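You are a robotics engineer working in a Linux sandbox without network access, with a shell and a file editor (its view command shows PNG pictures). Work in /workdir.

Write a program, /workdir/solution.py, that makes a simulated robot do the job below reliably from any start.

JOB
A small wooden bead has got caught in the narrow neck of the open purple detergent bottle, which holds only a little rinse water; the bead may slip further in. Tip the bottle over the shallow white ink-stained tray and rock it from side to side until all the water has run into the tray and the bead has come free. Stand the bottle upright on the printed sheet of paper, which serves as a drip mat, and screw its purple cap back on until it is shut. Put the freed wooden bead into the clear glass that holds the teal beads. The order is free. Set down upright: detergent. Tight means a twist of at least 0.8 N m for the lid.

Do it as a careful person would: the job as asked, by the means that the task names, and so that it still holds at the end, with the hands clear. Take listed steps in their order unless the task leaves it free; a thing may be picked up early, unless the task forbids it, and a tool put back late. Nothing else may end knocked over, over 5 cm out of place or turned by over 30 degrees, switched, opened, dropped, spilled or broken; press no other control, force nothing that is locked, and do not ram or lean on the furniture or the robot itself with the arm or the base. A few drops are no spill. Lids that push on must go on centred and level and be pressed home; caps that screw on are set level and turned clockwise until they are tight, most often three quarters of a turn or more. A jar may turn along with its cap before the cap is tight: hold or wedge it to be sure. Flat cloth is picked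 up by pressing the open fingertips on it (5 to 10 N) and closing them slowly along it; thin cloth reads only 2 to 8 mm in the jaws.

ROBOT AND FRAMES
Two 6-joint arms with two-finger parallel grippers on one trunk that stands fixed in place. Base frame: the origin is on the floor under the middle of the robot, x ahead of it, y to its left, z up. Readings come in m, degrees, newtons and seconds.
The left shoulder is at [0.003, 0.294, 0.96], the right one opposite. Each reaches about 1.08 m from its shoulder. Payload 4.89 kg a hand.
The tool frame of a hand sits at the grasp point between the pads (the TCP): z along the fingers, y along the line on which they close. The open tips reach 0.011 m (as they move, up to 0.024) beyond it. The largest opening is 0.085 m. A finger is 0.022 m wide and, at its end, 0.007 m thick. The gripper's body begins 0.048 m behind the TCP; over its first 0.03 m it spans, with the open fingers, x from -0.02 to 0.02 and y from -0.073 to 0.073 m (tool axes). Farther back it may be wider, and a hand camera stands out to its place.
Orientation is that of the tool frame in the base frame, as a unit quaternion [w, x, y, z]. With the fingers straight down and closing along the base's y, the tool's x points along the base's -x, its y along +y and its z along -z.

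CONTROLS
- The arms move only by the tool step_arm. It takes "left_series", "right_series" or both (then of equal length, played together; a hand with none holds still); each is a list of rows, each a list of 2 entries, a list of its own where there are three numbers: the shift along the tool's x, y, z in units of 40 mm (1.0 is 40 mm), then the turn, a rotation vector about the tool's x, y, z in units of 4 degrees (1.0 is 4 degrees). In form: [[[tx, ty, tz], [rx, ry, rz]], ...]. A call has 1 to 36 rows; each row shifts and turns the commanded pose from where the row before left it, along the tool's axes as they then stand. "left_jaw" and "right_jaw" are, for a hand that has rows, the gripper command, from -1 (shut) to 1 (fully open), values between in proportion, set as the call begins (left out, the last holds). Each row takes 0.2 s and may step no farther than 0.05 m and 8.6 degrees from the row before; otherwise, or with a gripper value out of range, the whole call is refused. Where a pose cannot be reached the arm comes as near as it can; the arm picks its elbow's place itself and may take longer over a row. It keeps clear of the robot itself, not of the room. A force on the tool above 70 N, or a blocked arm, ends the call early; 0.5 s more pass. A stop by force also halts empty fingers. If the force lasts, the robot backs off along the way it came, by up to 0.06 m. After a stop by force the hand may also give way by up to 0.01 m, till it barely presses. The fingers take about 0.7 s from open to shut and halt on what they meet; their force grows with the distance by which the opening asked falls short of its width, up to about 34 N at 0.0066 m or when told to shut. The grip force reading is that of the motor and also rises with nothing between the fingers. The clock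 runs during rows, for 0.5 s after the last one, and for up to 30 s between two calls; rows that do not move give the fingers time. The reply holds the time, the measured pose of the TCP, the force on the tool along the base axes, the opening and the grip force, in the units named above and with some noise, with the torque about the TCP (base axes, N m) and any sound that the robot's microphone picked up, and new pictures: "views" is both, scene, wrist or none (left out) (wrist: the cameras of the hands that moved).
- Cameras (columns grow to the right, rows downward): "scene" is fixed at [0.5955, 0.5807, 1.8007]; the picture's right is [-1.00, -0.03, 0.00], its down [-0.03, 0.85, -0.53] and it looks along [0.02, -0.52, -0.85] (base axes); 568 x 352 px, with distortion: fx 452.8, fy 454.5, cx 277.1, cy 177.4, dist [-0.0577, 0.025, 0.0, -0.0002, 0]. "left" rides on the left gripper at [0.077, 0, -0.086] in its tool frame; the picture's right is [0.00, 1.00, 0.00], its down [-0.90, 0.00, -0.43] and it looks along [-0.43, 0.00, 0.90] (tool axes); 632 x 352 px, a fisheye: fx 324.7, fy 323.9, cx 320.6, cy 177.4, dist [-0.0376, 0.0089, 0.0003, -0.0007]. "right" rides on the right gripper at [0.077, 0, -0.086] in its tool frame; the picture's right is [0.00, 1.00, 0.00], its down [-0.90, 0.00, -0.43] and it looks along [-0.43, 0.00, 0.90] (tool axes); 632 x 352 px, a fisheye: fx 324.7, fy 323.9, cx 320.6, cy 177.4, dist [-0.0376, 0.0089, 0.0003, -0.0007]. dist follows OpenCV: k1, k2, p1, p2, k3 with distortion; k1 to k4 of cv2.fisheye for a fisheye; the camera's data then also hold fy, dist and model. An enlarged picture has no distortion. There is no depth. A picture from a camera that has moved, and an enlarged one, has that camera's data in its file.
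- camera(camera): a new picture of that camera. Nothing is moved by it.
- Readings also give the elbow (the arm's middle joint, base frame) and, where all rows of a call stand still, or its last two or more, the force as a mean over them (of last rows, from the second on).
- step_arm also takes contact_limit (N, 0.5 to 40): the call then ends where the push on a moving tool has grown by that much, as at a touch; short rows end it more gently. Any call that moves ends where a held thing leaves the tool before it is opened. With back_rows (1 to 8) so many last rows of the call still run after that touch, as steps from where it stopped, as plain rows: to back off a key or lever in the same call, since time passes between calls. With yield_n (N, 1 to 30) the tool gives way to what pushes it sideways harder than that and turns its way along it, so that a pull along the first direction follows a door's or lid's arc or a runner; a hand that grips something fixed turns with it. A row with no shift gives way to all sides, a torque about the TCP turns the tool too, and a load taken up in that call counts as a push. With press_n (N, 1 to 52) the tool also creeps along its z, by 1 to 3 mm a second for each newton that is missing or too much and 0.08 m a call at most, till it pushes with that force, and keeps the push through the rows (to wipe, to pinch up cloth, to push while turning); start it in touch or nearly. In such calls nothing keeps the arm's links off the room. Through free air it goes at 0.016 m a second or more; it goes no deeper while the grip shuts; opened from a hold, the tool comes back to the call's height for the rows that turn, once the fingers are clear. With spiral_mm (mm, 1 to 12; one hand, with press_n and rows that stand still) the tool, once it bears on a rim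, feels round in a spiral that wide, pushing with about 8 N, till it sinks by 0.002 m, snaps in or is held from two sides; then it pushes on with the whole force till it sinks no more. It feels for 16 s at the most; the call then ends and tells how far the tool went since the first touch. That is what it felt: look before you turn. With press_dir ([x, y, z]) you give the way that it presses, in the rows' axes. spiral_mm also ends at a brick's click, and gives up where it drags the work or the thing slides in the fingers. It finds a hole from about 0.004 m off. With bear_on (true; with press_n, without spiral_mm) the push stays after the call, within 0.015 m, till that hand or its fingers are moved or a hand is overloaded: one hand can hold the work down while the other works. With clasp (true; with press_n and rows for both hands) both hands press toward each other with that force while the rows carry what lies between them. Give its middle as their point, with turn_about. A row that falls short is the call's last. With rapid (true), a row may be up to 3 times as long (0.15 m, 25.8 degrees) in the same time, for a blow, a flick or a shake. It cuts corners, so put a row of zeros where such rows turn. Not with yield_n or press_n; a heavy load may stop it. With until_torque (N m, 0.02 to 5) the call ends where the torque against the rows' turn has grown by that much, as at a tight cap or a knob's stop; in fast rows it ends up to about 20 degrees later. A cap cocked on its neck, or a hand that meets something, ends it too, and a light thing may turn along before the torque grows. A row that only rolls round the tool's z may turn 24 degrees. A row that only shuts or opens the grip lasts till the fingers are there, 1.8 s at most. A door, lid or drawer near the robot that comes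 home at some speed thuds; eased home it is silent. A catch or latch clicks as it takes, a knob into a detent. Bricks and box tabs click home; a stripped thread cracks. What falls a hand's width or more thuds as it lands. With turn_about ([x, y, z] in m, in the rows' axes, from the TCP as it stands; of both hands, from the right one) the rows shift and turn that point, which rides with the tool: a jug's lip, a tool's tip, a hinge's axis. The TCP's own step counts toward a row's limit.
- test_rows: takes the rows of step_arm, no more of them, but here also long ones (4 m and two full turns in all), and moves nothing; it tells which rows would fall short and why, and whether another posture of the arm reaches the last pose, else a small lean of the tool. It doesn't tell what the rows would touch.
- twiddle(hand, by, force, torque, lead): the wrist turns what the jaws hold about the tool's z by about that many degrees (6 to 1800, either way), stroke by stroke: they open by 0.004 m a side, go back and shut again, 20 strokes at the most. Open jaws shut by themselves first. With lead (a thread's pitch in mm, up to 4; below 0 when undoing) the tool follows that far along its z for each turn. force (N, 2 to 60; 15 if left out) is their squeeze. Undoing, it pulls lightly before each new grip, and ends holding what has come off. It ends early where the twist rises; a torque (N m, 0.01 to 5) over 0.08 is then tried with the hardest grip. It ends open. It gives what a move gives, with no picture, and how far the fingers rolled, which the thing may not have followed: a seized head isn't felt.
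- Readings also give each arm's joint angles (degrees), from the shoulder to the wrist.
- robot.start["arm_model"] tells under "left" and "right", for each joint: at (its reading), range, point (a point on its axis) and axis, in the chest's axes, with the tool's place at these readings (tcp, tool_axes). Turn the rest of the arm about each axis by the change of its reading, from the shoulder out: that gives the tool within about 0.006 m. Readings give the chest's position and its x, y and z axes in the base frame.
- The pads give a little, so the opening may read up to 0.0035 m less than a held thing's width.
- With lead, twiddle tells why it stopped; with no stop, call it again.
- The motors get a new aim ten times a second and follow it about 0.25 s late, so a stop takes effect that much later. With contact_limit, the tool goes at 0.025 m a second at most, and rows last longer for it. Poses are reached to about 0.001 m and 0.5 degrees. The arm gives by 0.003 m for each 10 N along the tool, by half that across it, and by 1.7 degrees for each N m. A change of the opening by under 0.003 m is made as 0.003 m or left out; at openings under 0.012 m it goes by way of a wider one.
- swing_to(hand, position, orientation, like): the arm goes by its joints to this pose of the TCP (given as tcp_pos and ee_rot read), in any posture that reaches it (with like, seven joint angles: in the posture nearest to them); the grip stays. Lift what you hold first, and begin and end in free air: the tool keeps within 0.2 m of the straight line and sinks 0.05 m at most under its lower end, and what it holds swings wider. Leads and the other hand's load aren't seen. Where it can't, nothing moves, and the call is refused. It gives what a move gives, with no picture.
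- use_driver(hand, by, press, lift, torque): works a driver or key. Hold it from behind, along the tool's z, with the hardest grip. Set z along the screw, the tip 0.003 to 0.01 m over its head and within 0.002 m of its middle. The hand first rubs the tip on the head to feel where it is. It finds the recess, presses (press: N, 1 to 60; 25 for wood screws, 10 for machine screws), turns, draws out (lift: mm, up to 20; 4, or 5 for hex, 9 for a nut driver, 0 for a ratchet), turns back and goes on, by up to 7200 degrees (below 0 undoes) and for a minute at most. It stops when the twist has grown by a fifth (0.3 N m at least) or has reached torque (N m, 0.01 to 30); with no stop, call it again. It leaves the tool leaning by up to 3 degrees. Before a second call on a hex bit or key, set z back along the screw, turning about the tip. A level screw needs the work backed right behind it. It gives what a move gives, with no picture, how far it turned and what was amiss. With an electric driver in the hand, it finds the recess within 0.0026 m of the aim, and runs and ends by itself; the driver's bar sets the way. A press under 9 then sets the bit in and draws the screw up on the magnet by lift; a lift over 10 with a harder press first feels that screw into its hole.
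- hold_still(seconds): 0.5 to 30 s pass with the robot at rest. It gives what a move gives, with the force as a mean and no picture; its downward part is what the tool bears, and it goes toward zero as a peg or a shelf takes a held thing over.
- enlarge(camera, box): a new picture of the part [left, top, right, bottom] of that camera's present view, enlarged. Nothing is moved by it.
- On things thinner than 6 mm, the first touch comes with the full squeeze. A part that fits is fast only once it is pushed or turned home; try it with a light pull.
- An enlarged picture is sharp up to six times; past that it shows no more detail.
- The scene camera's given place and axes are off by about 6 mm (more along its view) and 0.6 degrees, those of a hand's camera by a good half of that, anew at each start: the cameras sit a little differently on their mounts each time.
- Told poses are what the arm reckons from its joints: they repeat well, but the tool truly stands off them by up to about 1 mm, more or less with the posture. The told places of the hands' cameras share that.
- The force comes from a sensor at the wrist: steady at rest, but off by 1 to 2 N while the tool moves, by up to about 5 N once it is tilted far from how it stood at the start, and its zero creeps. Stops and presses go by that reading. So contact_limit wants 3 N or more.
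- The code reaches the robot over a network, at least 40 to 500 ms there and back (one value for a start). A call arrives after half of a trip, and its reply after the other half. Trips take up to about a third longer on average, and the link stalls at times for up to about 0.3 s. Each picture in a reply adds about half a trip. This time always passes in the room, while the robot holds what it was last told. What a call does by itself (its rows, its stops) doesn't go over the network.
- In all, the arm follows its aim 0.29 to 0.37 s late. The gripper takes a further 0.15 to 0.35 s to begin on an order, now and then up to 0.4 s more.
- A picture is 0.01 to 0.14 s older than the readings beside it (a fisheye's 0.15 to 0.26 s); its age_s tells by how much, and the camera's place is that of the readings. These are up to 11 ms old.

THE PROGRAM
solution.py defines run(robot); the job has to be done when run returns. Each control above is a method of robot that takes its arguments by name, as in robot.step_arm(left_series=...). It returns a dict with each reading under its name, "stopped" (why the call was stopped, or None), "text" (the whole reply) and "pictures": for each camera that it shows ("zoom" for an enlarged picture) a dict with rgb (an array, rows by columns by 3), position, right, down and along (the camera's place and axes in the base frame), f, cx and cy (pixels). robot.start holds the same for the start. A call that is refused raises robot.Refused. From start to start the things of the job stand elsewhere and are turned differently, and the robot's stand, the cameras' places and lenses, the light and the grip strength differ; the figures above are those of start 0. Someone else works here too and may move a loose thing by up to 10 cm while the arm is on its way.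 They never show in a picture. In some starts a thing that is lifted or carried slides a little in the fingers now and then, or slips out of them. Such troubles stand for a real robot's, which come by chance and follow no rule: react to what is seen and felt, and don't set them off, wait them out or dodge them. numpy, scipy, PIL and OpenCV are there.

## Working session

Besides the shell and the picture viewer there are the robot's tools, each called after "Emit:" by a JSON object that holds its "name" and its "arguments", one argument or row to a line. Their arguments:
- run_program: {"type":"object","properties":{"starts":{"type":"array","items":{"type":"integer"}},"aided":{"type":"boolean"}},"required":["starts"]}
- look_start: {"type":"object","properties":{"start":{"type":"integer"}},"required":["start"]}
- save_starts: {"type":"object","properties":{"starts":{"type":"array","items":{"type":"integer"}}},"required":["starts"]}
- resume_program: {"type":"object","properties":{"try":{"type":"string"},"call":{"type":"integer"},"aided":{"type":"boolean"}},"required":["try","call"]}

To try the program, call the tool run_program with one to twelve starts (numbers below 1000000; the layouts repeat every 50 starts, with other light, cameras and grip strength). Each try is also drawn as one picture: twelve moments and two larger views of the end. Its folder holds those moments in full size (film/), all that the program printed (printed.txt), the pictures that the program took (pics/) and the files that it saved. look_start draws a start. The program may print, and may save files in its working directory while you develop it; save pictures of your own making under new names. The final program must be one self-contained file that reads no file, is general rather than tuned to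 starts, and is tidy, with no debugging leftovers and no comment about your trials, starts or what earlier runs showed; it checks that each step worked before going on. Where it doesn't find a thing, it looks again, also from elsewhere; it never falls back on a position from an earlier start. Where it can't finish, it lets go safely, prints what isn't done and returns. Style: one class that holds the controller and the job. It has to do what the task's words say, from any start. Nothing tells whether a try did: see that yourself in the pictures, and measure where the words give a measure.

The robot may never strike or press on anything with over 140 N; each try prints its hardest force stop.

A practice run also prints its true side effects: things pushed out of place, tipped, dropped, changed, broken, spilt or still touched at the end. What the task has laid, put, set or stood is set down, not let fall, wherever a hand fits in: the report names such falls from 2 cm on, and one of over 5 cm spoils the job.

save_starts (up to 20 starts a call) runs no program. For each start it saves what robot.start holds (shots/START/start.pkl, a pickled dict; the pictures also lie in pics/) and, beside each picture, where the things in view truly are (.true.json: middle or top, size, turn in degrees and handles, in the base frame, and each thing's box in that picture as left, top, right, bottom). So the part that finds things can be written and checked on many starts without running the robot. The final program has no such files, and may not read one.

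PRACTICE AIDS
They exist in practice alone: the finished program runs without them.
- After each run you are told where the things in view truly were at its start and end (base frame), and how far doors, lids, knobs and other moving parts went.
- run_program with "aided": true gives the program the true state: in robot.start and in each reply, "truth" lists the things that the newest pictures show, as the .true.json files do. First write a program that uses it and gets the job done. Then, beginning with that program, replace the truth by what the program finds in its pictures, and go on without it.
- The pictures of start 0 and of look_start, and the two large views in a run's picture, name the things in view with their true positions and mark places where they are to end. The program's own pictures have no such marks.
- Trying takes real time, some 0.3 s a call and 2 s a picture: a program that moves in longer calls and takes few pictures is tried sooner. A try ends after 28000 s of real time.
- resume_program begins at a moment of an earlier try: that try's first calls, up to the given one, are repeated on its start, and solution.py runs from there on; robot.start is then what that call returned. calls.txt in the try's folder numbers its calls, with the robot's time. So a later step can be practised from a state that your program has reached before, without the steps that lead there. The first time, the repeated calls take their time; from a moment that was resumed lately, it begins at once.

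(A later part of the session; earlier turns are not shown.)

```bash
cd /workdir; cat src/a_geometry.py src/c_control.py
```

```text
"""Empty the detergent bottle into the tray, cap it, stand it on the paper, and put the bead into the glass.

The right hand holds the bottle by its handle. The left hand turns the bottle by its neck where the handle
faces away, screws the cap on and moves the bead. Poses are 4 x 4 matrices; lengths are m, angles degrees.
"""
import contextlib
import itertools

import cv2
import numpy as np
from scipy import ndimage, optimize
from scipy.spatial.transform import Rotation

# ---------------------------------------------------------------- sizes of the things

DESK_Z = 0.74
RIM_Z, SPOUT_Z = 0.25, 0.283        # heights of the bottle's rim, and of the end of its neck
HANDLE_X, HANDLE_Z, HANDLE_WIDTH = 0.07, 0.157, 0.024
NECK_WIDTH = 0.052
CAP_R, CAP_H, CAP_GRIP_Z, CAP_SHUT_Z = 0.029, 0.04, 0.026, 0.247
TRAY_HALF, TRAY_CORNER, TRAY_H, TRAY_FLOOR = (0.07, 0.05), 0.02, 0.016, 0.004
GLASS_R, GLASS_H, GLASS_FILL = 0.04, 0.092, 0.018
PAPER_HALF = (0.14, 0.108)
BEAD_R = 0.009
OPEN = 0.085

# Blocks with rounded upright edges in each thing's own frame: x0, x1, y0, y1, z0, z1, corner radius.
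# The desk's frame lies at its front left corner, x along the front edge; the bottle's x points to its handle.
BLOCKS = {
    'desk': [(0, 1.6, 0, 0.8, -0.1, 0, 0)],
    'furniture': [(0.395, 1.25, 0.397, 0.8, 0, 0.14, 0),        # monitor riser
                  (0.58, 1.25, 0.435, 0.8, 0, 0.16, 0),         # monitor foot
                  (0.305, 1.4, 0.513, 0.8, 0, 1.0, 0),          # monitor
                  (0.08, 0.295, 0.455, 0.8, 0, 0.1, 0),         # box
                  (1.08, 1.6, 0.2, 0.8, 0, 0.8, 0),             # lamp
                  (0.7, 1.6, -1.3, -0.5, -0.7, 0.25, 0),        # chair
                  (-1.4, -0.05, 0.165, 0.8, -0.1, 0.03, 0),     # side table
                  (-1.2, -0.52, 0.22, 0.58, 0, 0.36, 0),        # sewing machine
                  (-1.4, 1.6, 0.78, 0.9, 0, 1.5, 0)],           # wall
    'robot': [(-0.16, 0.16, -0.58, 0.58, 0, 0.8, 0), (-0.14, -0.05, -0.04, 0.04, 0.8, 2.0, 0)],
    'bottle': [(-0.083, 0.083, -0.046, 0.046, 0, 0.115, 0.03), (-0.083, 0.03, -0.046, 0.046, 0, 0.225, 0.03),
               (0, 0.08, -0.013, 0.013, 0, 0.22, 0.01), (-0.03, 0.03, -0.03, 0.03, 0, 0.292, 0.03)],
    'cap': [(-CAP_R, CAP_R, -CAP_R, CAP_R, 0, CAP_H, CAP_R)],
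    'tray': [(-TRAY_HALF[0], TRAY_HALF[0], -TRAY_HALF[1], TRAY_HALF[1], 0, TRAY_H, 0.012)],
    'glass': [(-GLASS_R, GLASS_R, -GLASS_R, GLASS_R, 0, GLASS_H, GLASS_R)],
}

# ---------------------------------------------------------------- poses


def shifted(x=0.0, y=0.0, z=0.0):
    offset = np.stack(np.broadcast_arrays(x, y, z), -1)
    pose = np.tile(np.eye(4), offset.shape[:-1] + (1, 1))
    pose[..., :3, 3] = offset
    return pose


def turned(axis, degrees):
    angle = np.radians(degrees)
    i, j = {'x': (1, 2), 'y': (2, 0), 'z': (0, 1)}[axis]
    pose = np.tile(np.eye(4), np.shape(angle) + (1, 1))
    pose[..., i, i] = pose[..., j, j] = np.cos(angle)
    pose[..., j, i], pose[..., i, j] = np.sin(angle), -np.sin(angle)
    return pose


def standing(x, y, yaw=0.0, lift=0.0):
    """Pose of a thing that stands on the desk, or hangs upright above it."""
    return shifted(x, y, DESK_Z + lift) @ turned('z', yaw)


def pointing(heading, pitch):
    """Tool orientation: the fingers point along heading, pitched down, with the camera above or beyond them."""
    return turned('z', heading) @ turned('y', np.add(pitch, 90)) @ turned('z', 180)


def apply(pose, points):
    return np.asarray(points, float) @ np.swapaxes(pose[..., :3, :3], -1, -2) + pose[..., None, :3, 3]


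def place(pose):
    return pose[..., :3, 3]


def yaw_of(pose):
    return np.degrees(np.arctan2(pose[..., 1, 0], pose[..., 0, 0]))


def upright(pose):
    return pose[..., 2, 2] > 0.7


def unit(vector):
    return vector / np.linalg.norm(vector, axis=-1, keepdims=True)


def grid(*axes):
    """All combinations of the given values, as one flat array for each axis."""
    return [values.ravel() for values in np.meshgrid(*axes, indexing='ij')]


def between(first, last, share):
    """Poses on the straight way from first to last."""
    share = np.asarray(share)[..., None]
    turn = Rotation.from_matrix(first[:3, :3].T @ last[..., :3, :3]).as_rotvec()
    poses = shifted(*(place(first) + share * (place(last) - place(first))).T)
    poses[..., :3, :3] = first[:3, :3] @ Rotation.from_rotvec(share * turn).as_matrix()
    return poses


def turn_between(first, last):
    return np.degrees(Rotation.from_matrix(first[:3, :3].T @ last[..., :3, :3]).magnitude())


def steps_of(path):
    """Shift (m) and rotation vector (degrees) from each pose to the next, in the axes of the former."""
    steps = np.linalg.inv(path[:-1]) @ path[1:]
    return place(steps), Rotation.from_matrix(steps[:, :3, :3]).as_rotvec(degrees=True)


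def oval(x0, x1, half_y, z, power=2.0, count=24):
    """Points on a level superellipse."""
    angle = np.linspace(0, 2 * np.pi, count, endpoint=False)
    x, y = (np.sign(wave) * np.abs(wave) ** (2 / power) for wave in (np.cos(angle), np.sin(angle)))
    return np.stack([(x0 + x1) / 2 + x * (x1 - x0) / 2, y * half_y, np.full(count, z)], 1)


def circle(radius, z, count=24):
    return oval(-radius, radius, radius, z, count=count)


def beside(blocks, points):
    """Signed level distance from each point to each block."""
    x0, x1, y0, y1, _, _, corner = np.transpose(blocks)
    x = np.abs(points[..., 0, None] - (x0 + x1) / 2) - (x1 - x0) / 2 + corner
    y = np.abs(points[..., 1, None] - (y0 + y1) / 2) - (y1 - y0) / 2 + corner
    return np.hypot(np.maximum(x, 0), np.maximum(y, 0)) + np.minimum(np.maximum(x, y), 0) - corner


def distance_to(blocks, points):
    """Signed distance from each point to the nearest of some blocks."""
    z0, z1 = np.transpose(blocks)[4:6]
    side, z = beside(blocks, points), np.abs(points[..., 2, None] - (z0 + z1) / 2) - (z1 - z0) / 2
    return (np.hypot(np.maximum(side, 0), np.maximum(z, 0)) + np.minimum(np.maximum(side, z), 0)).min(-1)


def lift_over(blocks, centres, radii):
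    """How far each ball has to rise to lie on top of the blocks below it."""
    square = radii[..., None] ** 2 - np.maximum(beside(blocks, centres), 0) ** 2
    lift = np.transpose(blocks)[5] + np.sqrt(np.maximum(square, 0)) - centres[..., 2, None]
    return np.where(square > 0, lift, -np.inf).max(-1)


# Points on the skin of the things that are carried.
SKINS = {
    'bottle': np.concatenate(
        [oval(-0.083, 0.083, 0.046, z, 3.5, 16) for z in (0, 0.05, 0.1)]
        + [oval(-0.083, 0.03, 0.046, z, 3.5, 12) for z in (0.145, 0.19)]
        + [circle(0.035, 0.224, 8), circle(0.028, 0.255, 8), circle(0.028, SPOUT_Z, 12), [(0.078, 0, 0.21)]]),
    'cap': np.concatenate([circle(CAP_R, z, 8) for z in (0, CAP_H)]),
    'bead': np.zeros((1, 3)),
}

# ---------------------------------------------------------------- the arms (the left mirrors the right)

OTHER = {'left': 'right', 'right': 'left'}
MIRROR = {'left': np.diag([1.0, -1, 1, 1]), 'right': np.eye(4)}
SHOULDER = np.array([0.06, -0.42, 0.96])
UPPER_ARM, FOREARM, WRIST_SIDE, WRIST_OUT, TOOL_LENGTH = 0.425, 0.392, 0.134, 0.1, 0.242
JOINT_LOW = np.array([-168, -93, 9, -65, -160, -174.5])
JOINT_HIGH = np.array([168, 110, 163, 272, 160, 174.5])
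WRIST_SIGN = {'left': 1, 'right': -1}       # the right wrist works folded up, which keeps it off the desk
CAMERA = np.array([[0, -0.9026, -0.4305, 0.077], [1, 0, 0, 0], [0, -0.4305, 0.9026, -0.086], [0, 0, 0, 1]])

# Balls (x, y, z, radius) that cover the links, in the frames of the upper arm, forearm, wrist and tool.
LINK_BALLS = [np.array(balls) for balls in (
    [(0, 0, 0, 0.08)] + [(0, 0.138, z, 0.072) for z in np.linspace(0, UPPER_ARM, 6)],
    [(0, 0.03, 0, 0.07)] + [(0, 0.007, z, 0.052) for z in np.linspace(0.07, FOREARM, 6)],
    [(0, -0.15, 0, 0.052), (0, -0.07, 0, 0.047), (-0.018, 0, 0, 0.052), (0.04, 0, 0, 0.047)],
    [(0, 0, -0.26, 0.052), (0, 0, -0.21, 0.048), (0, 0, -0.165, 0.046), (0, 0, -0.12, 0.044),
     (0.075, -0.016, -0.095, 0.028), (0.075, 0.016, -0.095, 0.028), (-0.04, 0, -0.09, 0.028)])]
LONG_LINKS, BEFORE_HAND, BEFORE_FINGERS = 14, 20, 25        # counts of balls from the shoulder on


def link_frames(hand, joints):
    """Frames of the upper arm, forearm, wrist and tool."""
    q = np.moveaxis(joints, -1, 0)
    upper = shifted(*SHOULDER) @ turned('z', q[0]) @ turned('y', q[1])
    fore = upper @ shifted(z=UPPER_ARM) @ turned('y', q[2])
    wrist = fore @ shifted(0, WRIST_SIDE, FOREARM) @ turned('y', -q[3])
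    tool = wrist @ shifted(WRIST_OUT) @ turned('x', -q[4] - 90) @ turned('z', q[5] + 180) @ shifted(z=TOOL_LENGTH)
    return [MIRROR[hand] @ frame for frame in (upper, fore, wrist, tool @ MIRROR[hand])]


def joints_for(hand, pose):
    """Joint angles that put the tool at pose; NaN where it is out of reach."""
    pose = MIRROR[hand] @ pose @ MIRROR[hand]
    tool_x, tool_z = pose[..., :3, 0], pose[..., :3, 2]
    wrist = place(pose) - TOOL_LENGTH * tool_z - SHOULDER
    with np.errstate(invalid='ignore', divide='ignore'):
        q1 = np.arctan2(wrist[..., 1], wrist[..., 0]) - np.arcsin(WRIST_SIDE / np.hypot(wrist[..., 0], wrist[..., 1]))
        ahead = np.stack([np.cos(q1), np.sin(q1), 0 * q1], -1)
        aside = np.cross([0, 0, 1], ahead)
        q5 = WRIST_SIGN[hand] * np.arccos(np.clip((tool_z * aside).sum(-1), -1, 1))
        out = np.cross(tool_z, aside) / np.sin(q5)[..., None]
        joint = wrist - WRIST_OUT * out
        reach, height = (joint * ahead).sum(-1), joint[..., 2]
        q3 = np.arccos((reach ** 2 + height ** 2 - UPPER_ARM ** 2 - FOREARM ** 2) / (2 * UPPER_ARM * FOREARM))
        q2 = np.arctan2(reach, height) - np.arctan2(FOREARM * np.sin(q3), UPPER_ARM + FOREARM * np.cos(q3))
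        q4 = (q2 + q3 - np.arctan2(-out[..., 2], (out * ahead).sum(-1)) + 1.3) % (2 * np.pi) - 1.3
        q6 = np.arctan2(-(np.cross(out, tool_x) * tool_z).sum(-1), -(out * tool_x).sum(-1))
    return np.degrees(np.stack([q1, q2, q3, q4, q5, q6], -1))


def slack(joints):
    """By how much the joints stay within their ranges and away from a stretched wrist."""
    return np.minimum(np.minimum(joints - JOINT_LOW, JOINT_HIGH - joints).min(-1), np.abs(joints[..., 4]) - 15)


def allowed(joints, spare=4):
    return slack(joints) > spare


def finger_balls(opening):
    side = [(0, opening / 2 + 0.003, 0.006, 0.013), (0, opening / 2 + 0.012, -0.022, 0.018),
            (0, 0.042 + 0.12 * opening, -0.055, 0.024)]
    return np.concatenate([side, np.multiply(side, (1, -1, 1, 1)), [(0, 0, -0.08, 0.038)]])


def arm_balls(hand, joints, opening):
    """Centres and radii of the balls that cover an arm, from the shoulder to the fingers."""
    frames = link_frames(hand, joints)
    groups = list(zip(frames, LINK_BALLS)) + [(frames[3], finger_balls(opening))]
    return (np.concatenate([apply(frame, balls[:, :3]) for frame, balls in groups], -2),
            np.concatenate([balls[:, 3] for _, balls in groups]))


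def gaps(centres, radii, other_centres, other_radii):
    """For each ball, the gap to the nearest of the other balls."""
    square = ((centres ** 2).sum(-1)[..., None] + (other_centres ** 2).sum(-1)[..., None, :]
              - 2 * centres @ np.swapaxes(other_centres, -1, -2))
    return (np.sqrt(np.maximum(square, 0)) - other_radii).min(-1) - radii


# ---------------------------------------------------------------- the controller and the job

STILL = [[0, 0, 0], [0, 0, 0]]
STANDOFF = 0.09
CARRY_LIFT, FALLEN_LIFT = 0.02, 0.08
PAPER_LIFT = 0.08       # so that a bottle that sags in the fingers does not drag the paper along
BEAD_OPENING = 0.03
FINGERTIPS = np.transpose(grid((-0.011, 0.011), (-0.0215, 0.0215), [0.0228]))       # their corners, opened for the bead
HANDLE_GRIP = shifted(HANDLE_X, 0, HANDLE_Z) @ pointing(180, 5)     # the tool in the bottle's frame
SLIDES = np.array([turned('y', pitch) @ shifted(along) @ turned('x', twist)       # of a thing, in the tool's axes
                   for pitch in range(-36, 37, 12) for along in np.arange(-3, 4) * 0.015
                   for twist in range(-45, 46, 15)])
SURVEY = {'left': shifted(0.44, 0.12, 1.25) @ pointing(45, 52),
          'right': shifted(0.55, -0.35, 1.17) @ pointing(28, 28)}
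PARK = {'left': shifted(0.42, 0.36, 1.15) @ pointing(180, 90), 'right': SURVEY['right']}
CAP_GRIPS = shifted(z=CAP_GRIP_Z) @ pointing(np.arange(0, 360, 15), 90)
CAP_SLANTS = np.array([shifted(z=CAP_H / 2) @ pointing(heading, pitch) @ turned('z', roll) @ shifted(z=-0.008)
                       for heading in range(270, 630, 30) for pitch in (35, 55, 0, -35, -55) for roll in (0, 180)])
CAP_HOVER = SPOUT_Z + 0.034
ABOVE_NECK = shifted(z=CAP_HOVER + CAP_GRIP_Z) @ pointing(0, 90)
WOUND_BACK, TIGHT = 165, 1.0        # the last joint's angle at which screwing begins, and the twist (N m) that ends it
FAR = shifted(z=10)
BEAD_ROLL, POUR_ROLL, ROCK_SWING = 112, 167, 8
ROLLS = np.linspace(0, POUR_ROLL, 31)

# For each thing: the step of the search over the desk, the turns that are tried, and the score that shows it is there.
SEARCHES = {'bottle': (0.02, np.arange(0, 360, 45), 0.42), 'cap': (0.01, [0], 0.5),
            'tray': (0.01, np.arange(0, 180, 10), 0.38), 'paper': (0.018, np.arange(0, 360, 9), 0.55),
            'glass': (0.006, [0], 0.5), 'bead': (0.005, [0], 0.55)}
NEARBY, ANYWHERE = 0.13, 1.3


class Job:
    def __init__(self, robot):
        self.robot = robot
        self.now = robot.start
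        self.at = {'robot': np.eye(4)}                  # where the things that stand were last seen
        self.held = {'left': None, 'right': None}       # name of the held thing, and the tool's pose in its frame
        self.mounts = dict.fromkeys(OTHER, (0.5, place(CAMERA) @ CAMERA[:3, :3]))       # score, offset from the TCP
        self.fallen = set()                             # things that may have ceased to stand upright
        self.emptied = self.capped = False
        self.random = np.random.default_rng(0)

    # ------------------------------------------------------------ readings and moves

    def call(self, control, **arguments):
        try:
            reply = getattr(self.robot, control)(**arguments)
        except self.robot.Refused as refusal:
            raise RuntimeError(f'{control} was refused ({refusal})') from refusal
        if 'left_tcp_pos' in reply:
            self.now = reply
        return reply

    def tool(self, hand):
        pose = shifted(*self.now[hand + '_tcp_pos'])
        pose[:3, :3] = Rotation.from_quat(np.roll(self.now[hand + '_ee_rot'], -1)).as_matrix()
        return pose

    def joints(self, hand):
        return np.delete(self.now[hand + '_joint angles'], 2)

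    def opening(self, hand):
        return self.now[hand + '_grip_width']

    def holds(self, hand):
        return self.opening(hand) > 0.01

    def held_pose(self, hand):
        return self.tool(hand) @ np.linalg.inv(self.held[hand][1])

    def pose_of(self, name):
        """Where a thing is, be it held or standing; None if that is not known."""
< truncated lines 318-396 >
... touch, and what they hold is taken to hang lower by sag.
        """
        joints = joints_for(hand, poses)
        able = allowed(joints, spare)
        result = np.full(able.shape, -1.0)
        if able.any():
            held = self.held[hand] if held is None else held
            centres, radii = self.body(hand, joints[able], self.opening(hand) if opening is None else opening, held)
            rooms = [0.015 + gaps(centres[:, BEFORE_HAND:], radii[BEFORE_HAND:],
                                  centres[:, :LONG_LINKS], radii[:LONG_LINKS])]
            own, load = held[:1] if held else (), BEFORE_FINGERS + len(finger_balls(0))
            centres[:, load:, 2] = np.maximum(centres[:, load:, 2] - sag, DESK_Z)
            for part, ignore in ((slice(BEFORE_FINGERS), own), (slice(BEFORE_FINGERS, load), (*own, *touch)),
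                                 (slice(load, None), (*own, *touch, 'desk'))):
                rooms.append(self.room_around(hand, centres[:, part], radii[part], ignore, **world))
            result[able] = np.concatenate(rooms, 1).min(1)
        return result

    def room_along(self, hand, path, spare, **terms):
        joints = joints_for(hand, path)
        if not allowed(joints, spare).all() or np.abs(np.diff(joints, axis=0)).max() > 30:
            return np.full(len(path), -1.0)
        return self.room(hand, path, spare=spare, **terms)

    def route(self, hand, start, goal, poses_of, bend, margin=0.03, tries=150, **terms):
        """A clear path between two states: the straight one, else the shortest of some curved ones, else None."""
        ends = poses_of(np.array([start, goal]))
        spare = min(0, slack(joints_for(hand, ends[0])) - 1)
        first, last = self.room(hand, ends, spare=spare, **terms) - 0.003
        t = np.linspace(0, 1, 48)[:, None]
        needed = np.minimum(margin, np.minimum(first + 0.2 * t ** 2, last + 0.2 * (1 - t) ** 2))[:, 0]
        found = []
        for count in range(tries if first > -1 and last > 0 else 0):
            early, late = (bend() * min(1.0, count / 40) for _ in range(2))
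            path = poses_of(start + t * (goal - start) + 3 * t * (1 - t) * ((1 - t) * early + t * late))
            if (self.room_along(hand, path, spare, **terms) >= needed).all():
                found.append(path)
                if count == 0 or len(found) == 4:
                    break
        return min(found, key=lambda path: np.linalg.norm(steps_of(path)[0], axis=1).sum()
                   + bool(self.held[hand]) * 5 * max(0, 0.08 - self.over_desk(place(path)).min()), default=None)

    def free_route(self, hand, goal):
        return self.route(hand, self.joints(hand), joints_for(hand, goal), lambda joints: link_frames(hand, joints)[3],
                          lambda: self.random.normal((0, -25, 0, 0, 0, 0), (20, 20, 25, 25, 20, 30)), tries=300)

    def carry_route(self, hand, held, start, goal, **terms):
        """A low path that takes a held thing from one pose to another, if possible with room for it to slide."""
        def poses_of(states):
            x, y, z, yaw, share = states.T
            poses = between(start, goal, share)
            poses[:, :3, :3] = turned('z', yaw)[:, :3, :3] @ poses[:, :3, :3]
            return shifted(x, y, z) @ poses @ held[1]

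        def bend():
            return self.random.uniform((-0.2, -0.2, 0, -40, 0), (0.15, 0.2, rise, 40, 0))

        for margin, sag, rise in ((0.04, 0.06, 0), (0.03, 0.06, 0.15),
                                  (0.02, 0.06, 0.3), (0.02, 0.035, 0.3), (0.02, 0, 0.3)):
            margin = margin if upright(start) else 0.04
            path = self.route(hand, np.zeros(5), np.eye(5)[4], poses_of, bend, margin, 80, held=held, sag=sag, **terms)
            if path is not None:
                return path
        return None

    def go_to_any(self, hand, poses, cost=0.0):
        """Goes through free air to the cheapest of the poses that has a clear way; tells which."""
        travel = np.abs(joints_for(hand, poses) - self.joints(hand)) @ (1, 1, 1, 0.6, 0.6, 0.3)
        for index in np.argsort(cost + travel / 100)[:8]:
            path = self.free_route(hand, poses[index])
            if path is not None:
                self.move(hand, path, 0.6 if self.held[hand] else 1.0)
                return index
        raise RuntimeError(f'the {hand} arm has no clear way')

    def park(self, hand):
        self.go_to_any(hand, PARK[hand][None])

    def approach_room(self, hand, grips, name, opening=OPEN, standoff=STANDOFF, **world):
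        """Clearance for coming straight at each grip."""
        stations = [grips @ shifted(z=-standoff * share) for share in (0, 0.5, 1)]
        room = np.min([self.room(hand, poses, (name, 'desk'), opening, (), **world) for poses in stations], 0)
        return np.where(np.abs(joints_for(hand, stations[0]) - joints_for(hand, stations[2])).max(-1) < 60, room, -1)

    def handle_room(self, bottle, **world):
        """Clearance for the right hand to come at the handle of the bottle at a pose."""
        return self.approach_room('right', (bottle @ HANDLE_GRIP)[None], 'bottle', **world)[0]

    def bottle_spots(self):
        """Poses in which the bottle stands free on the desk with its handle in the right hand's reach."""
        along, depth, yaw = grid(np.arange(0.16, 1.0, 0.04), np.arange(0.08, 0.34, 0.04), np.arange(150, 290, 15))
        spots = standing(*place(self.at['desk'] @ shifted(along, depth)).T[:2], yaw)
        spots = spots[allowed(joints_for('right', spots @ HANDLE_GRIP))]
        skin = apply(spots, SKINS['bottle'])
        room = np.min([self.over_desk(skin).min(1),
                       self.room_around('right', skin, 0, ('bottle', 'desk'), other=()).min(1),
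                       self.approach_room('right', spots @ HANDLE_GRIP, 'bottle', other=(), things={'bottle': FAR})], 0)
        return spots[room > 0.025], room[room > 0.025]

    def cap_spots(self):
        """Free places for the cap in the left hand's reach; those with room round them, and near to it, come first."""
        spots = self.at['desk'] @ shifted(*grid(np.arange(0.08, 0.7, 0.04), np.arange(0.08, 0.34, 0.04)))
        room = self.room_around('left', place(spots)[:, None], CAP_R, ('cap', 'desk'), other=())[:, 0]
        cost = np.linalg.norm(place(spots) - place(self.pose_of('cap')), axis=1) - 5 * np.minimum(room, 0.1)
        fit = (room > 0.02) & (joints_for('left', spots @ CAP_GRIPS[0] @ shifted(z=-STANDOFF))[:, 2] > 30)
        return spots[fit][np.argsort(cost[fit])]

    # ------------------------------------------------------------ looking

    def look(self, *hands):
        """New pictures from the hands' cameras, whose places are checked against the open fingers that they show."""
        pictures = []
        for hand in hands:
            picture = prepared(self.call('camera', camera=hand)['pictures'][hand])
            if self.opening(hand) > OPEN - 0.001:
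                guesses = self.tool(hand) @ shifted(*grid(*[np.linspace(-0.009, 0.009, 7)] * 3))
                fingers, score = match('fingers', [picture], guesses, 0.003)
                if score > self.mounts[hand][0]:
                    self.mounts[hand] = score, picture['axes'] @ (picture['position'] - place(fingers))
            pictures.append(dict(picture, position=place(self.tool(hand)) + self.mounts[hand][1] @ picture['axes']))
        return pictures

    def purple_shapes(self, name):
        """The shape in which the bottle or the cap shows, and the pose of the other one if that shows apart."""
        other = 'cap' if name == 'bottle' else 'bottle'
        if name == 'bottle' and self.capped:
            return 'capped', {}
        return name, {} if self.pose_of(other) is None else {other: self.pose_of(other)}

    def inside(self, name, poses):
        """Whether poses lie over the inside of the tray or the glass."""
        return beside(BLOCKS[name], place(np.linalg.inv(self.at[name]) @ poses))[..., 0] < 0

    def sighting(self, name, pictures, reach):
        """The pose on the desk, within reach of a thing's last place, at which it shows best; and its score."""
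        step, turns, _ = SEARCHES[name]
        offsets = step * np.arange(-np.ceil(reach / step), np.ceil(reach / step) + 1)
        x, y, _ = middle_of(name, self.at.get(name, self.at['desk']))
        poses = standing(*grid(x + offsets, y + offsets))
        on_desk = place(np.linalg.inv(self.at['desk']) @ poses)[:, :2]
        within = ((on_desk > 0.03) & (on_desk < (1.15, 0.45))).all(1)
        poses = poses[within | (name == 'bead' and self.inside('tray', poses))]
        if not len(poses):
            return None, 0
        if name == 'bead':
            floor = TRAY_FLOOR * self.inside('tray', poses) + GLASS_FILL * self.inside('glass', poses)
            poses[:, 2, 3] += floor + BEAD_R
        turns = turned('z', turns)
        if name in self.fallen:
            turns = np.concatenate([turns, *(turned('z', yaw) @ LYING[name] for yaw in range(0, 360, 30))])
        poses = poses @ turns[:, None]
        if name not in HEIGHTS:
            fits = [match(name, pictures, poses.reshape(-1, 4, 4), step)]
            if name in LEVERS and name in self.at:
                fits.append(match(name, pictures, self.at[name][None], step))
            return max(fits, key=lambda fit: fit[1])
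        shape, others = self.purple_shapes(name)
        scores = np.array([purple_scores(shape, pictures, alike, others).sum(0) for alike in poses])
        guesses = poses[np.arange(len(turns)), scores.argmax(1)][np.argsort(-scores.max(1))][:32]
        if name == 'bottle' and name in self.at:
            guesses = [*guesses, self.at[name]]
        if scores.max() < 0.3:
            return None, 0
        if name == 'cap' and name in self.fallen:
            return fit_fallen_cap(pictures, guesses, others, self.at.get(name, np.eye(4)))
        return fit_purple(shape, pictures, guesses, others)

    def locate(self, name, pictures, reach=NEARBY):
        """Notes where a thing stands; tells whether the pictures show it."""
        pose, score = self.sighting(name, pictures, reach)
        if score > SEARCHES[name][2]:
            self.at[name] = pose
        return score > SEARCHES[name][2]

    def has_moved(self, name, pictures, in_view=1.0):
        """Whether a thing, of which a share is in view, clearly shows at another place than before, which is noted."""
        pose, score = self.sighting(name, pictures, NEARBY)
        moved = (score > in_view * SEARCHES[name][2] and np.linalg.norm(place(pose) - place(self.at[name])) > 0.015
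                 and (name in HEIGHTS or score > self.sighting(name, pictures, 0.001)[1] + 0.1)
                 and (name != 'paper' or turn_between(self.at[name], pose) < 90))     # half hidden, it fits reversed
        if moved:
            self.at[name] = pose
        return moved

    def look_round(self, pictures):
        """Keeps up with the small things on the desk, which the arms have to go round."""
        for name in ('tray', 'glass', 'cap'):
            if name in self.at:
                self.has_moved(name, pictures)

    def check_grip(self, hand, pictures, stands=False):
        """Notes how the bottle lies in the fingers now; tells whether the pictures show that."""
        pose, tool, (shape, others) = self.held_pose(hand), self.tool(hand), self.purple_shapes('bottle')
        enough = 0.5
        if stands:
            pose, score = fit_purple(shape, pictures, [standing(*place(pose)[:2], yaw_of(pose))], others)
        else:
            pose, score = fit_purple(shape, pictures, [pose], others, tool)
        if score < enough:
            x, z = grid((-0.015, 0, 0.015), (-0.015, 0, 0.015))
            near = tool @ shifted(x, 0, z) @ np.linalg.inv(tool) @ pose
            far = likeliest(shape, pictures, tool @ SLIDES @ np.linalg.inv(self.held[hand][1]))
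            slid = fit_purple(shape, pictures, [*far, *near], others, tool)
            (pose, score), enough = slid if slid[1] > score + 0.1 else (pose, score), 0.25
        if score > enough:
            self.held[hand] = 'bottle', np.linalg.inv(pose) @ tool
        return score > enough

    def check_cap(self, picture):
        """Notes where the cap lies in the left fingers now, if the picture shows that."""
        pose, tool = self.held_pose('left'), self.tool('left')
        offsets = grid(np.arange(-0.018, 0.019, 0.002), (-0.001, 0.001), np.arange(-0.03, 0.017, 0.002))
        top, score = match('cap top', [picture], tool @ shifted(*offsets), 0.002)
        if score > 0.4:
            pose[:3, 3] += place(top) - place(pose @ shifted(z=CAP_H))
            self.held['left'] = 'cap', np.linalg.inv(pose) @ tool

    def view(self, name, target, distance, pitch, other=None, then=None, away=False):
        """Puts the left camera where it sees target, clear of the right arm's postures; with away, somewhere new."""
        heading, steep, roll, far = grid(np.arange(0, 360, 30), (45, 60, 75, 88), (0, 90, 180, 270), (1.0, 1.25, 1.55))
        eyes = shifted(*target) @ pointing(heading, steep) @ shifted(z=-distance * far) @ turned('z', roll)
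        poses = eyes @ turned('x', -10) @ np.linalg.inv(CAMERA)
        sight = target + (place(eyes) - target)[:, None] * np.linspace(0.15, 1, 9)[:, None]
        free = self.room_around('left', sight, 0, (name, 'desk'), other=other if then is None else then).min(1)
        cost = 100 * np.maximum(0.07 - free, 0) + np.abs(steep - pitch) / 15 + 4 * (far - 1)
        if away:
            near = np.linalg.norm(place(eyes) - place(self.tool('left') @ CAMERA), axis=1) < 0.4 * distance
            cost += 10 * near + self.random.uniform(0, 2, len(cost))
        clear = np.minimum(self.room('left', poses), self.room('left', poses, other=other)) > 0.045
        if not clear.any():
            raise RuntimeError(f'no view of the {name}')
        self.go_to_any('left', poses[clear], cost[clear])

    def search(self, name, distance, pitch, **postures):
        """Gets a good view of a thing with the left camera, trying other sides and the whole desk if need be."""
        misses = 0 if name in self.at else 2
        for _ in range(10):
            if misses < 2:
                target, far = middle_of(name, self.at[name]), distance
            else:
                target, far = place(self.at['desk'] @ shifted(0.8 - 0.3 * ((misses - 2) % 3), 0.2)), max(distance, 0.45)
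            self.view(name, target, far, pitch, away=misses > 0, **postures)
            pictures = self.look('left')
            if not self.locate(name, pictures, ANYWHERE if misses else NEARBY):
                misses += 1
            elif misses > 1 or np.linalg.norm((middle_of(name, self.at[name]) - target)[:2]) > 0.08:
                misses = 0
            else:
                return pictures
        self.fallen |= {name} & set(LYING)
        raise RuntimeError(f'the {name} is nowhere to be seen')
```

```bash
cd /workdir; sed -n 68,165p src/c_control.py
```

```text
    def held_pose(self, hand):
        return self.tool(hand) @ np.linalg.inv(self.held[hand][1])

    def pose_of(self, name):
        """Where a thing is, be it held or standing; None if that is not known."""
        for hand, held in self.held.items():
            if held and held[0] == name:
                return self.held_pose(hand)
        if name == 'cap' and self.capped:
            return self.pose_of('bottle') @ shifted(z=CAP_SHUT_Z)
        return self.at.get(name)

    def play(self, hand, rows, **options):
        """Runs rows; tells why they were stopped, or None."""
        stopped = self.call('step_arm', **{hand + '_series': rows}, **options)['stopped']
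        if 'left the tool' in (stopped or ''):
            self.call('hold_still', seconds=1.5)        # the fingers take that long to shut on nothing
        return stopped

    def set_jaws(self, hand, opening):
        self.play(hand, [STILL] * 5, **{hand + '_jaw': 2 * opening / OPEN - 1})

    def follow(self, hand, path, pace=1.0, **options):
        """Runs along a path of tool poses, easing in and out; tells why it was stopped, or None."""
        path = np.concatenate([[self.tool(hand)], path])
        shifts, turns = steps_of(path)
        effort = np.maximum(np.linalg.norm(shifts, axis=1) / 0.04, np.linalg.norm(turns, axis=1) / 7.5) / pace
        done = np.concatenate([[0], np.cumsum(effort + 1e-9)])
        calls = int(np.ceil(1.5 * done[-1] / 34))
        time = np.linspace(0, 1, max(2, int(np.ceil(1.5 * done[-1] / calls))) + 1)[1:]
        for part in range(calls):
            index = np.interp((part + time ** 2 * (3 - 2 * time)) / calls * done[-1], done, np.arange(len(done)))
            whole = np.minimum(index.astype(int), len(path) - 2)
            aims = [between(path[i], path[i + 1], share) for i, share in zip(whole, index - whole)]
            shifts, turns = steps_of(np.array([self.tool(hand), *aims]))
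            rows = [[(shift / 0.04).tolist(), (turn / 4).tolist()] for shift, turn in zip(shifts, turns)]
            stopped = self.play(hand, rows + [STILL], **options)
            if stopped:
                return stopped
            if np.linalg.norm(place(self.tool(hand)) - place(aims[-1])) > 0.012:
                return 'fell short'
        return None

    def move(self, hand, path, pace=1.0, **options):
        stopped = self.follow(hand, path, pace, **options)
        if stopped:
            raise RuntimeError(f'the {hand} arm was stopped ({stopped})')

    def touch_down(self, hand, depth, force=4.0):
        """Lowers the hand slowly by depth at most; tells whether it met something."""
        rows = [[(self.tool(hand)[2, :3] * -0.002 / 0.04).tolist(), [0, 0, 0]]] * min(36, int(np.ceil(depth / 0.002)))
        return bool(self.play(hand, rows, contact_limit=force))

    # ------------------------------------------------------------ planning

    def over_desk(self, points):
        """How far points lie within the desk's front and left edges."""
        return apply(np.linalg.inv(self.at['desk']), points)[..., :2].min(-1)

    def room_around(self, hand, centres, radii, ignore=(), things=None, other=None):
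        """Gap from each ball to the things, and to the other arm in the postures given (else as it stands)."""
        room = np.ones(centres.shape[:-1])
        for name, pose in {**self.at, **(things or {})}.items():
            if name in BLOCKS and name not in ignore:
                room = np.minimum(room, distance_to(BLOCKS[name], apply(np.linalg.inv(pose), centres)) - radii)
        other = self.joints(OTHER[hand])[None] if other is None else other
        if len(other):
            held = self.held[OTHER[hand]]
            far, far_radii = self.body(OTHER[hand], other, OPEN, held if held and held[0] not in ignore else None)
            room = np.minimum(room, gaps(centres, radii, far.reshape(-1, 3), np.tile(far_radii, len(other))))
        return room

    @staticmethod
    def body(hand, joints, opening, held):
        centres, radii = arm_balls(hand, joints, opening)
        if held:
            skin = apply(link_frames(hand, joints)[3] @ np.linalg.inv(held[1]), SKINS[held[0]])
            centres, radii = np.concatenate([centres, skin], -2), np.concatenate([radii, np.zeros(skin.shape[-2])])
        return centres, radii

    def room(self, hand, poses, touch=(), opening=None, held=None, spare=4, sag=0.0, **world):
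        """The clearance of an arm at each tool pose, -1 out of reach.

        The fingers may meet the things in touch, and what they hold is taken to hang lower by sag.
        """
        joints = joints_for(hand, poses)
        able = allowed(joints, spare)
        result = np.full(able.shape, -1.0)
        if able.any():
            held = self.held[hand] if held is None else held
            centres, radii = self.body(hand, joints[able], self.opening(hand) if opening is None else opening, held)
            rooms = [0.015 + gaps(centres[:, BEFORE_HAND:], radii[BEFORE_HAND:],
                                  centres[:, :LONG_LINKS], radii[:LONG_LINKS])]
            own, load = held[:1] if held else (), BEFORE_FINGERS + len(finger_balls(0))
            centres[:, load:, 2] = np.maximum(centres[:, load:, 2] - sag, DESK_Z)
            for part, ignore in ((slice(BEFORE_FINGERS), own), (slice(BEFORE_FINGERS, load), (*own, *touch)),
                                 (slice(load, None), (*own, *touch, 'desk'))):
```

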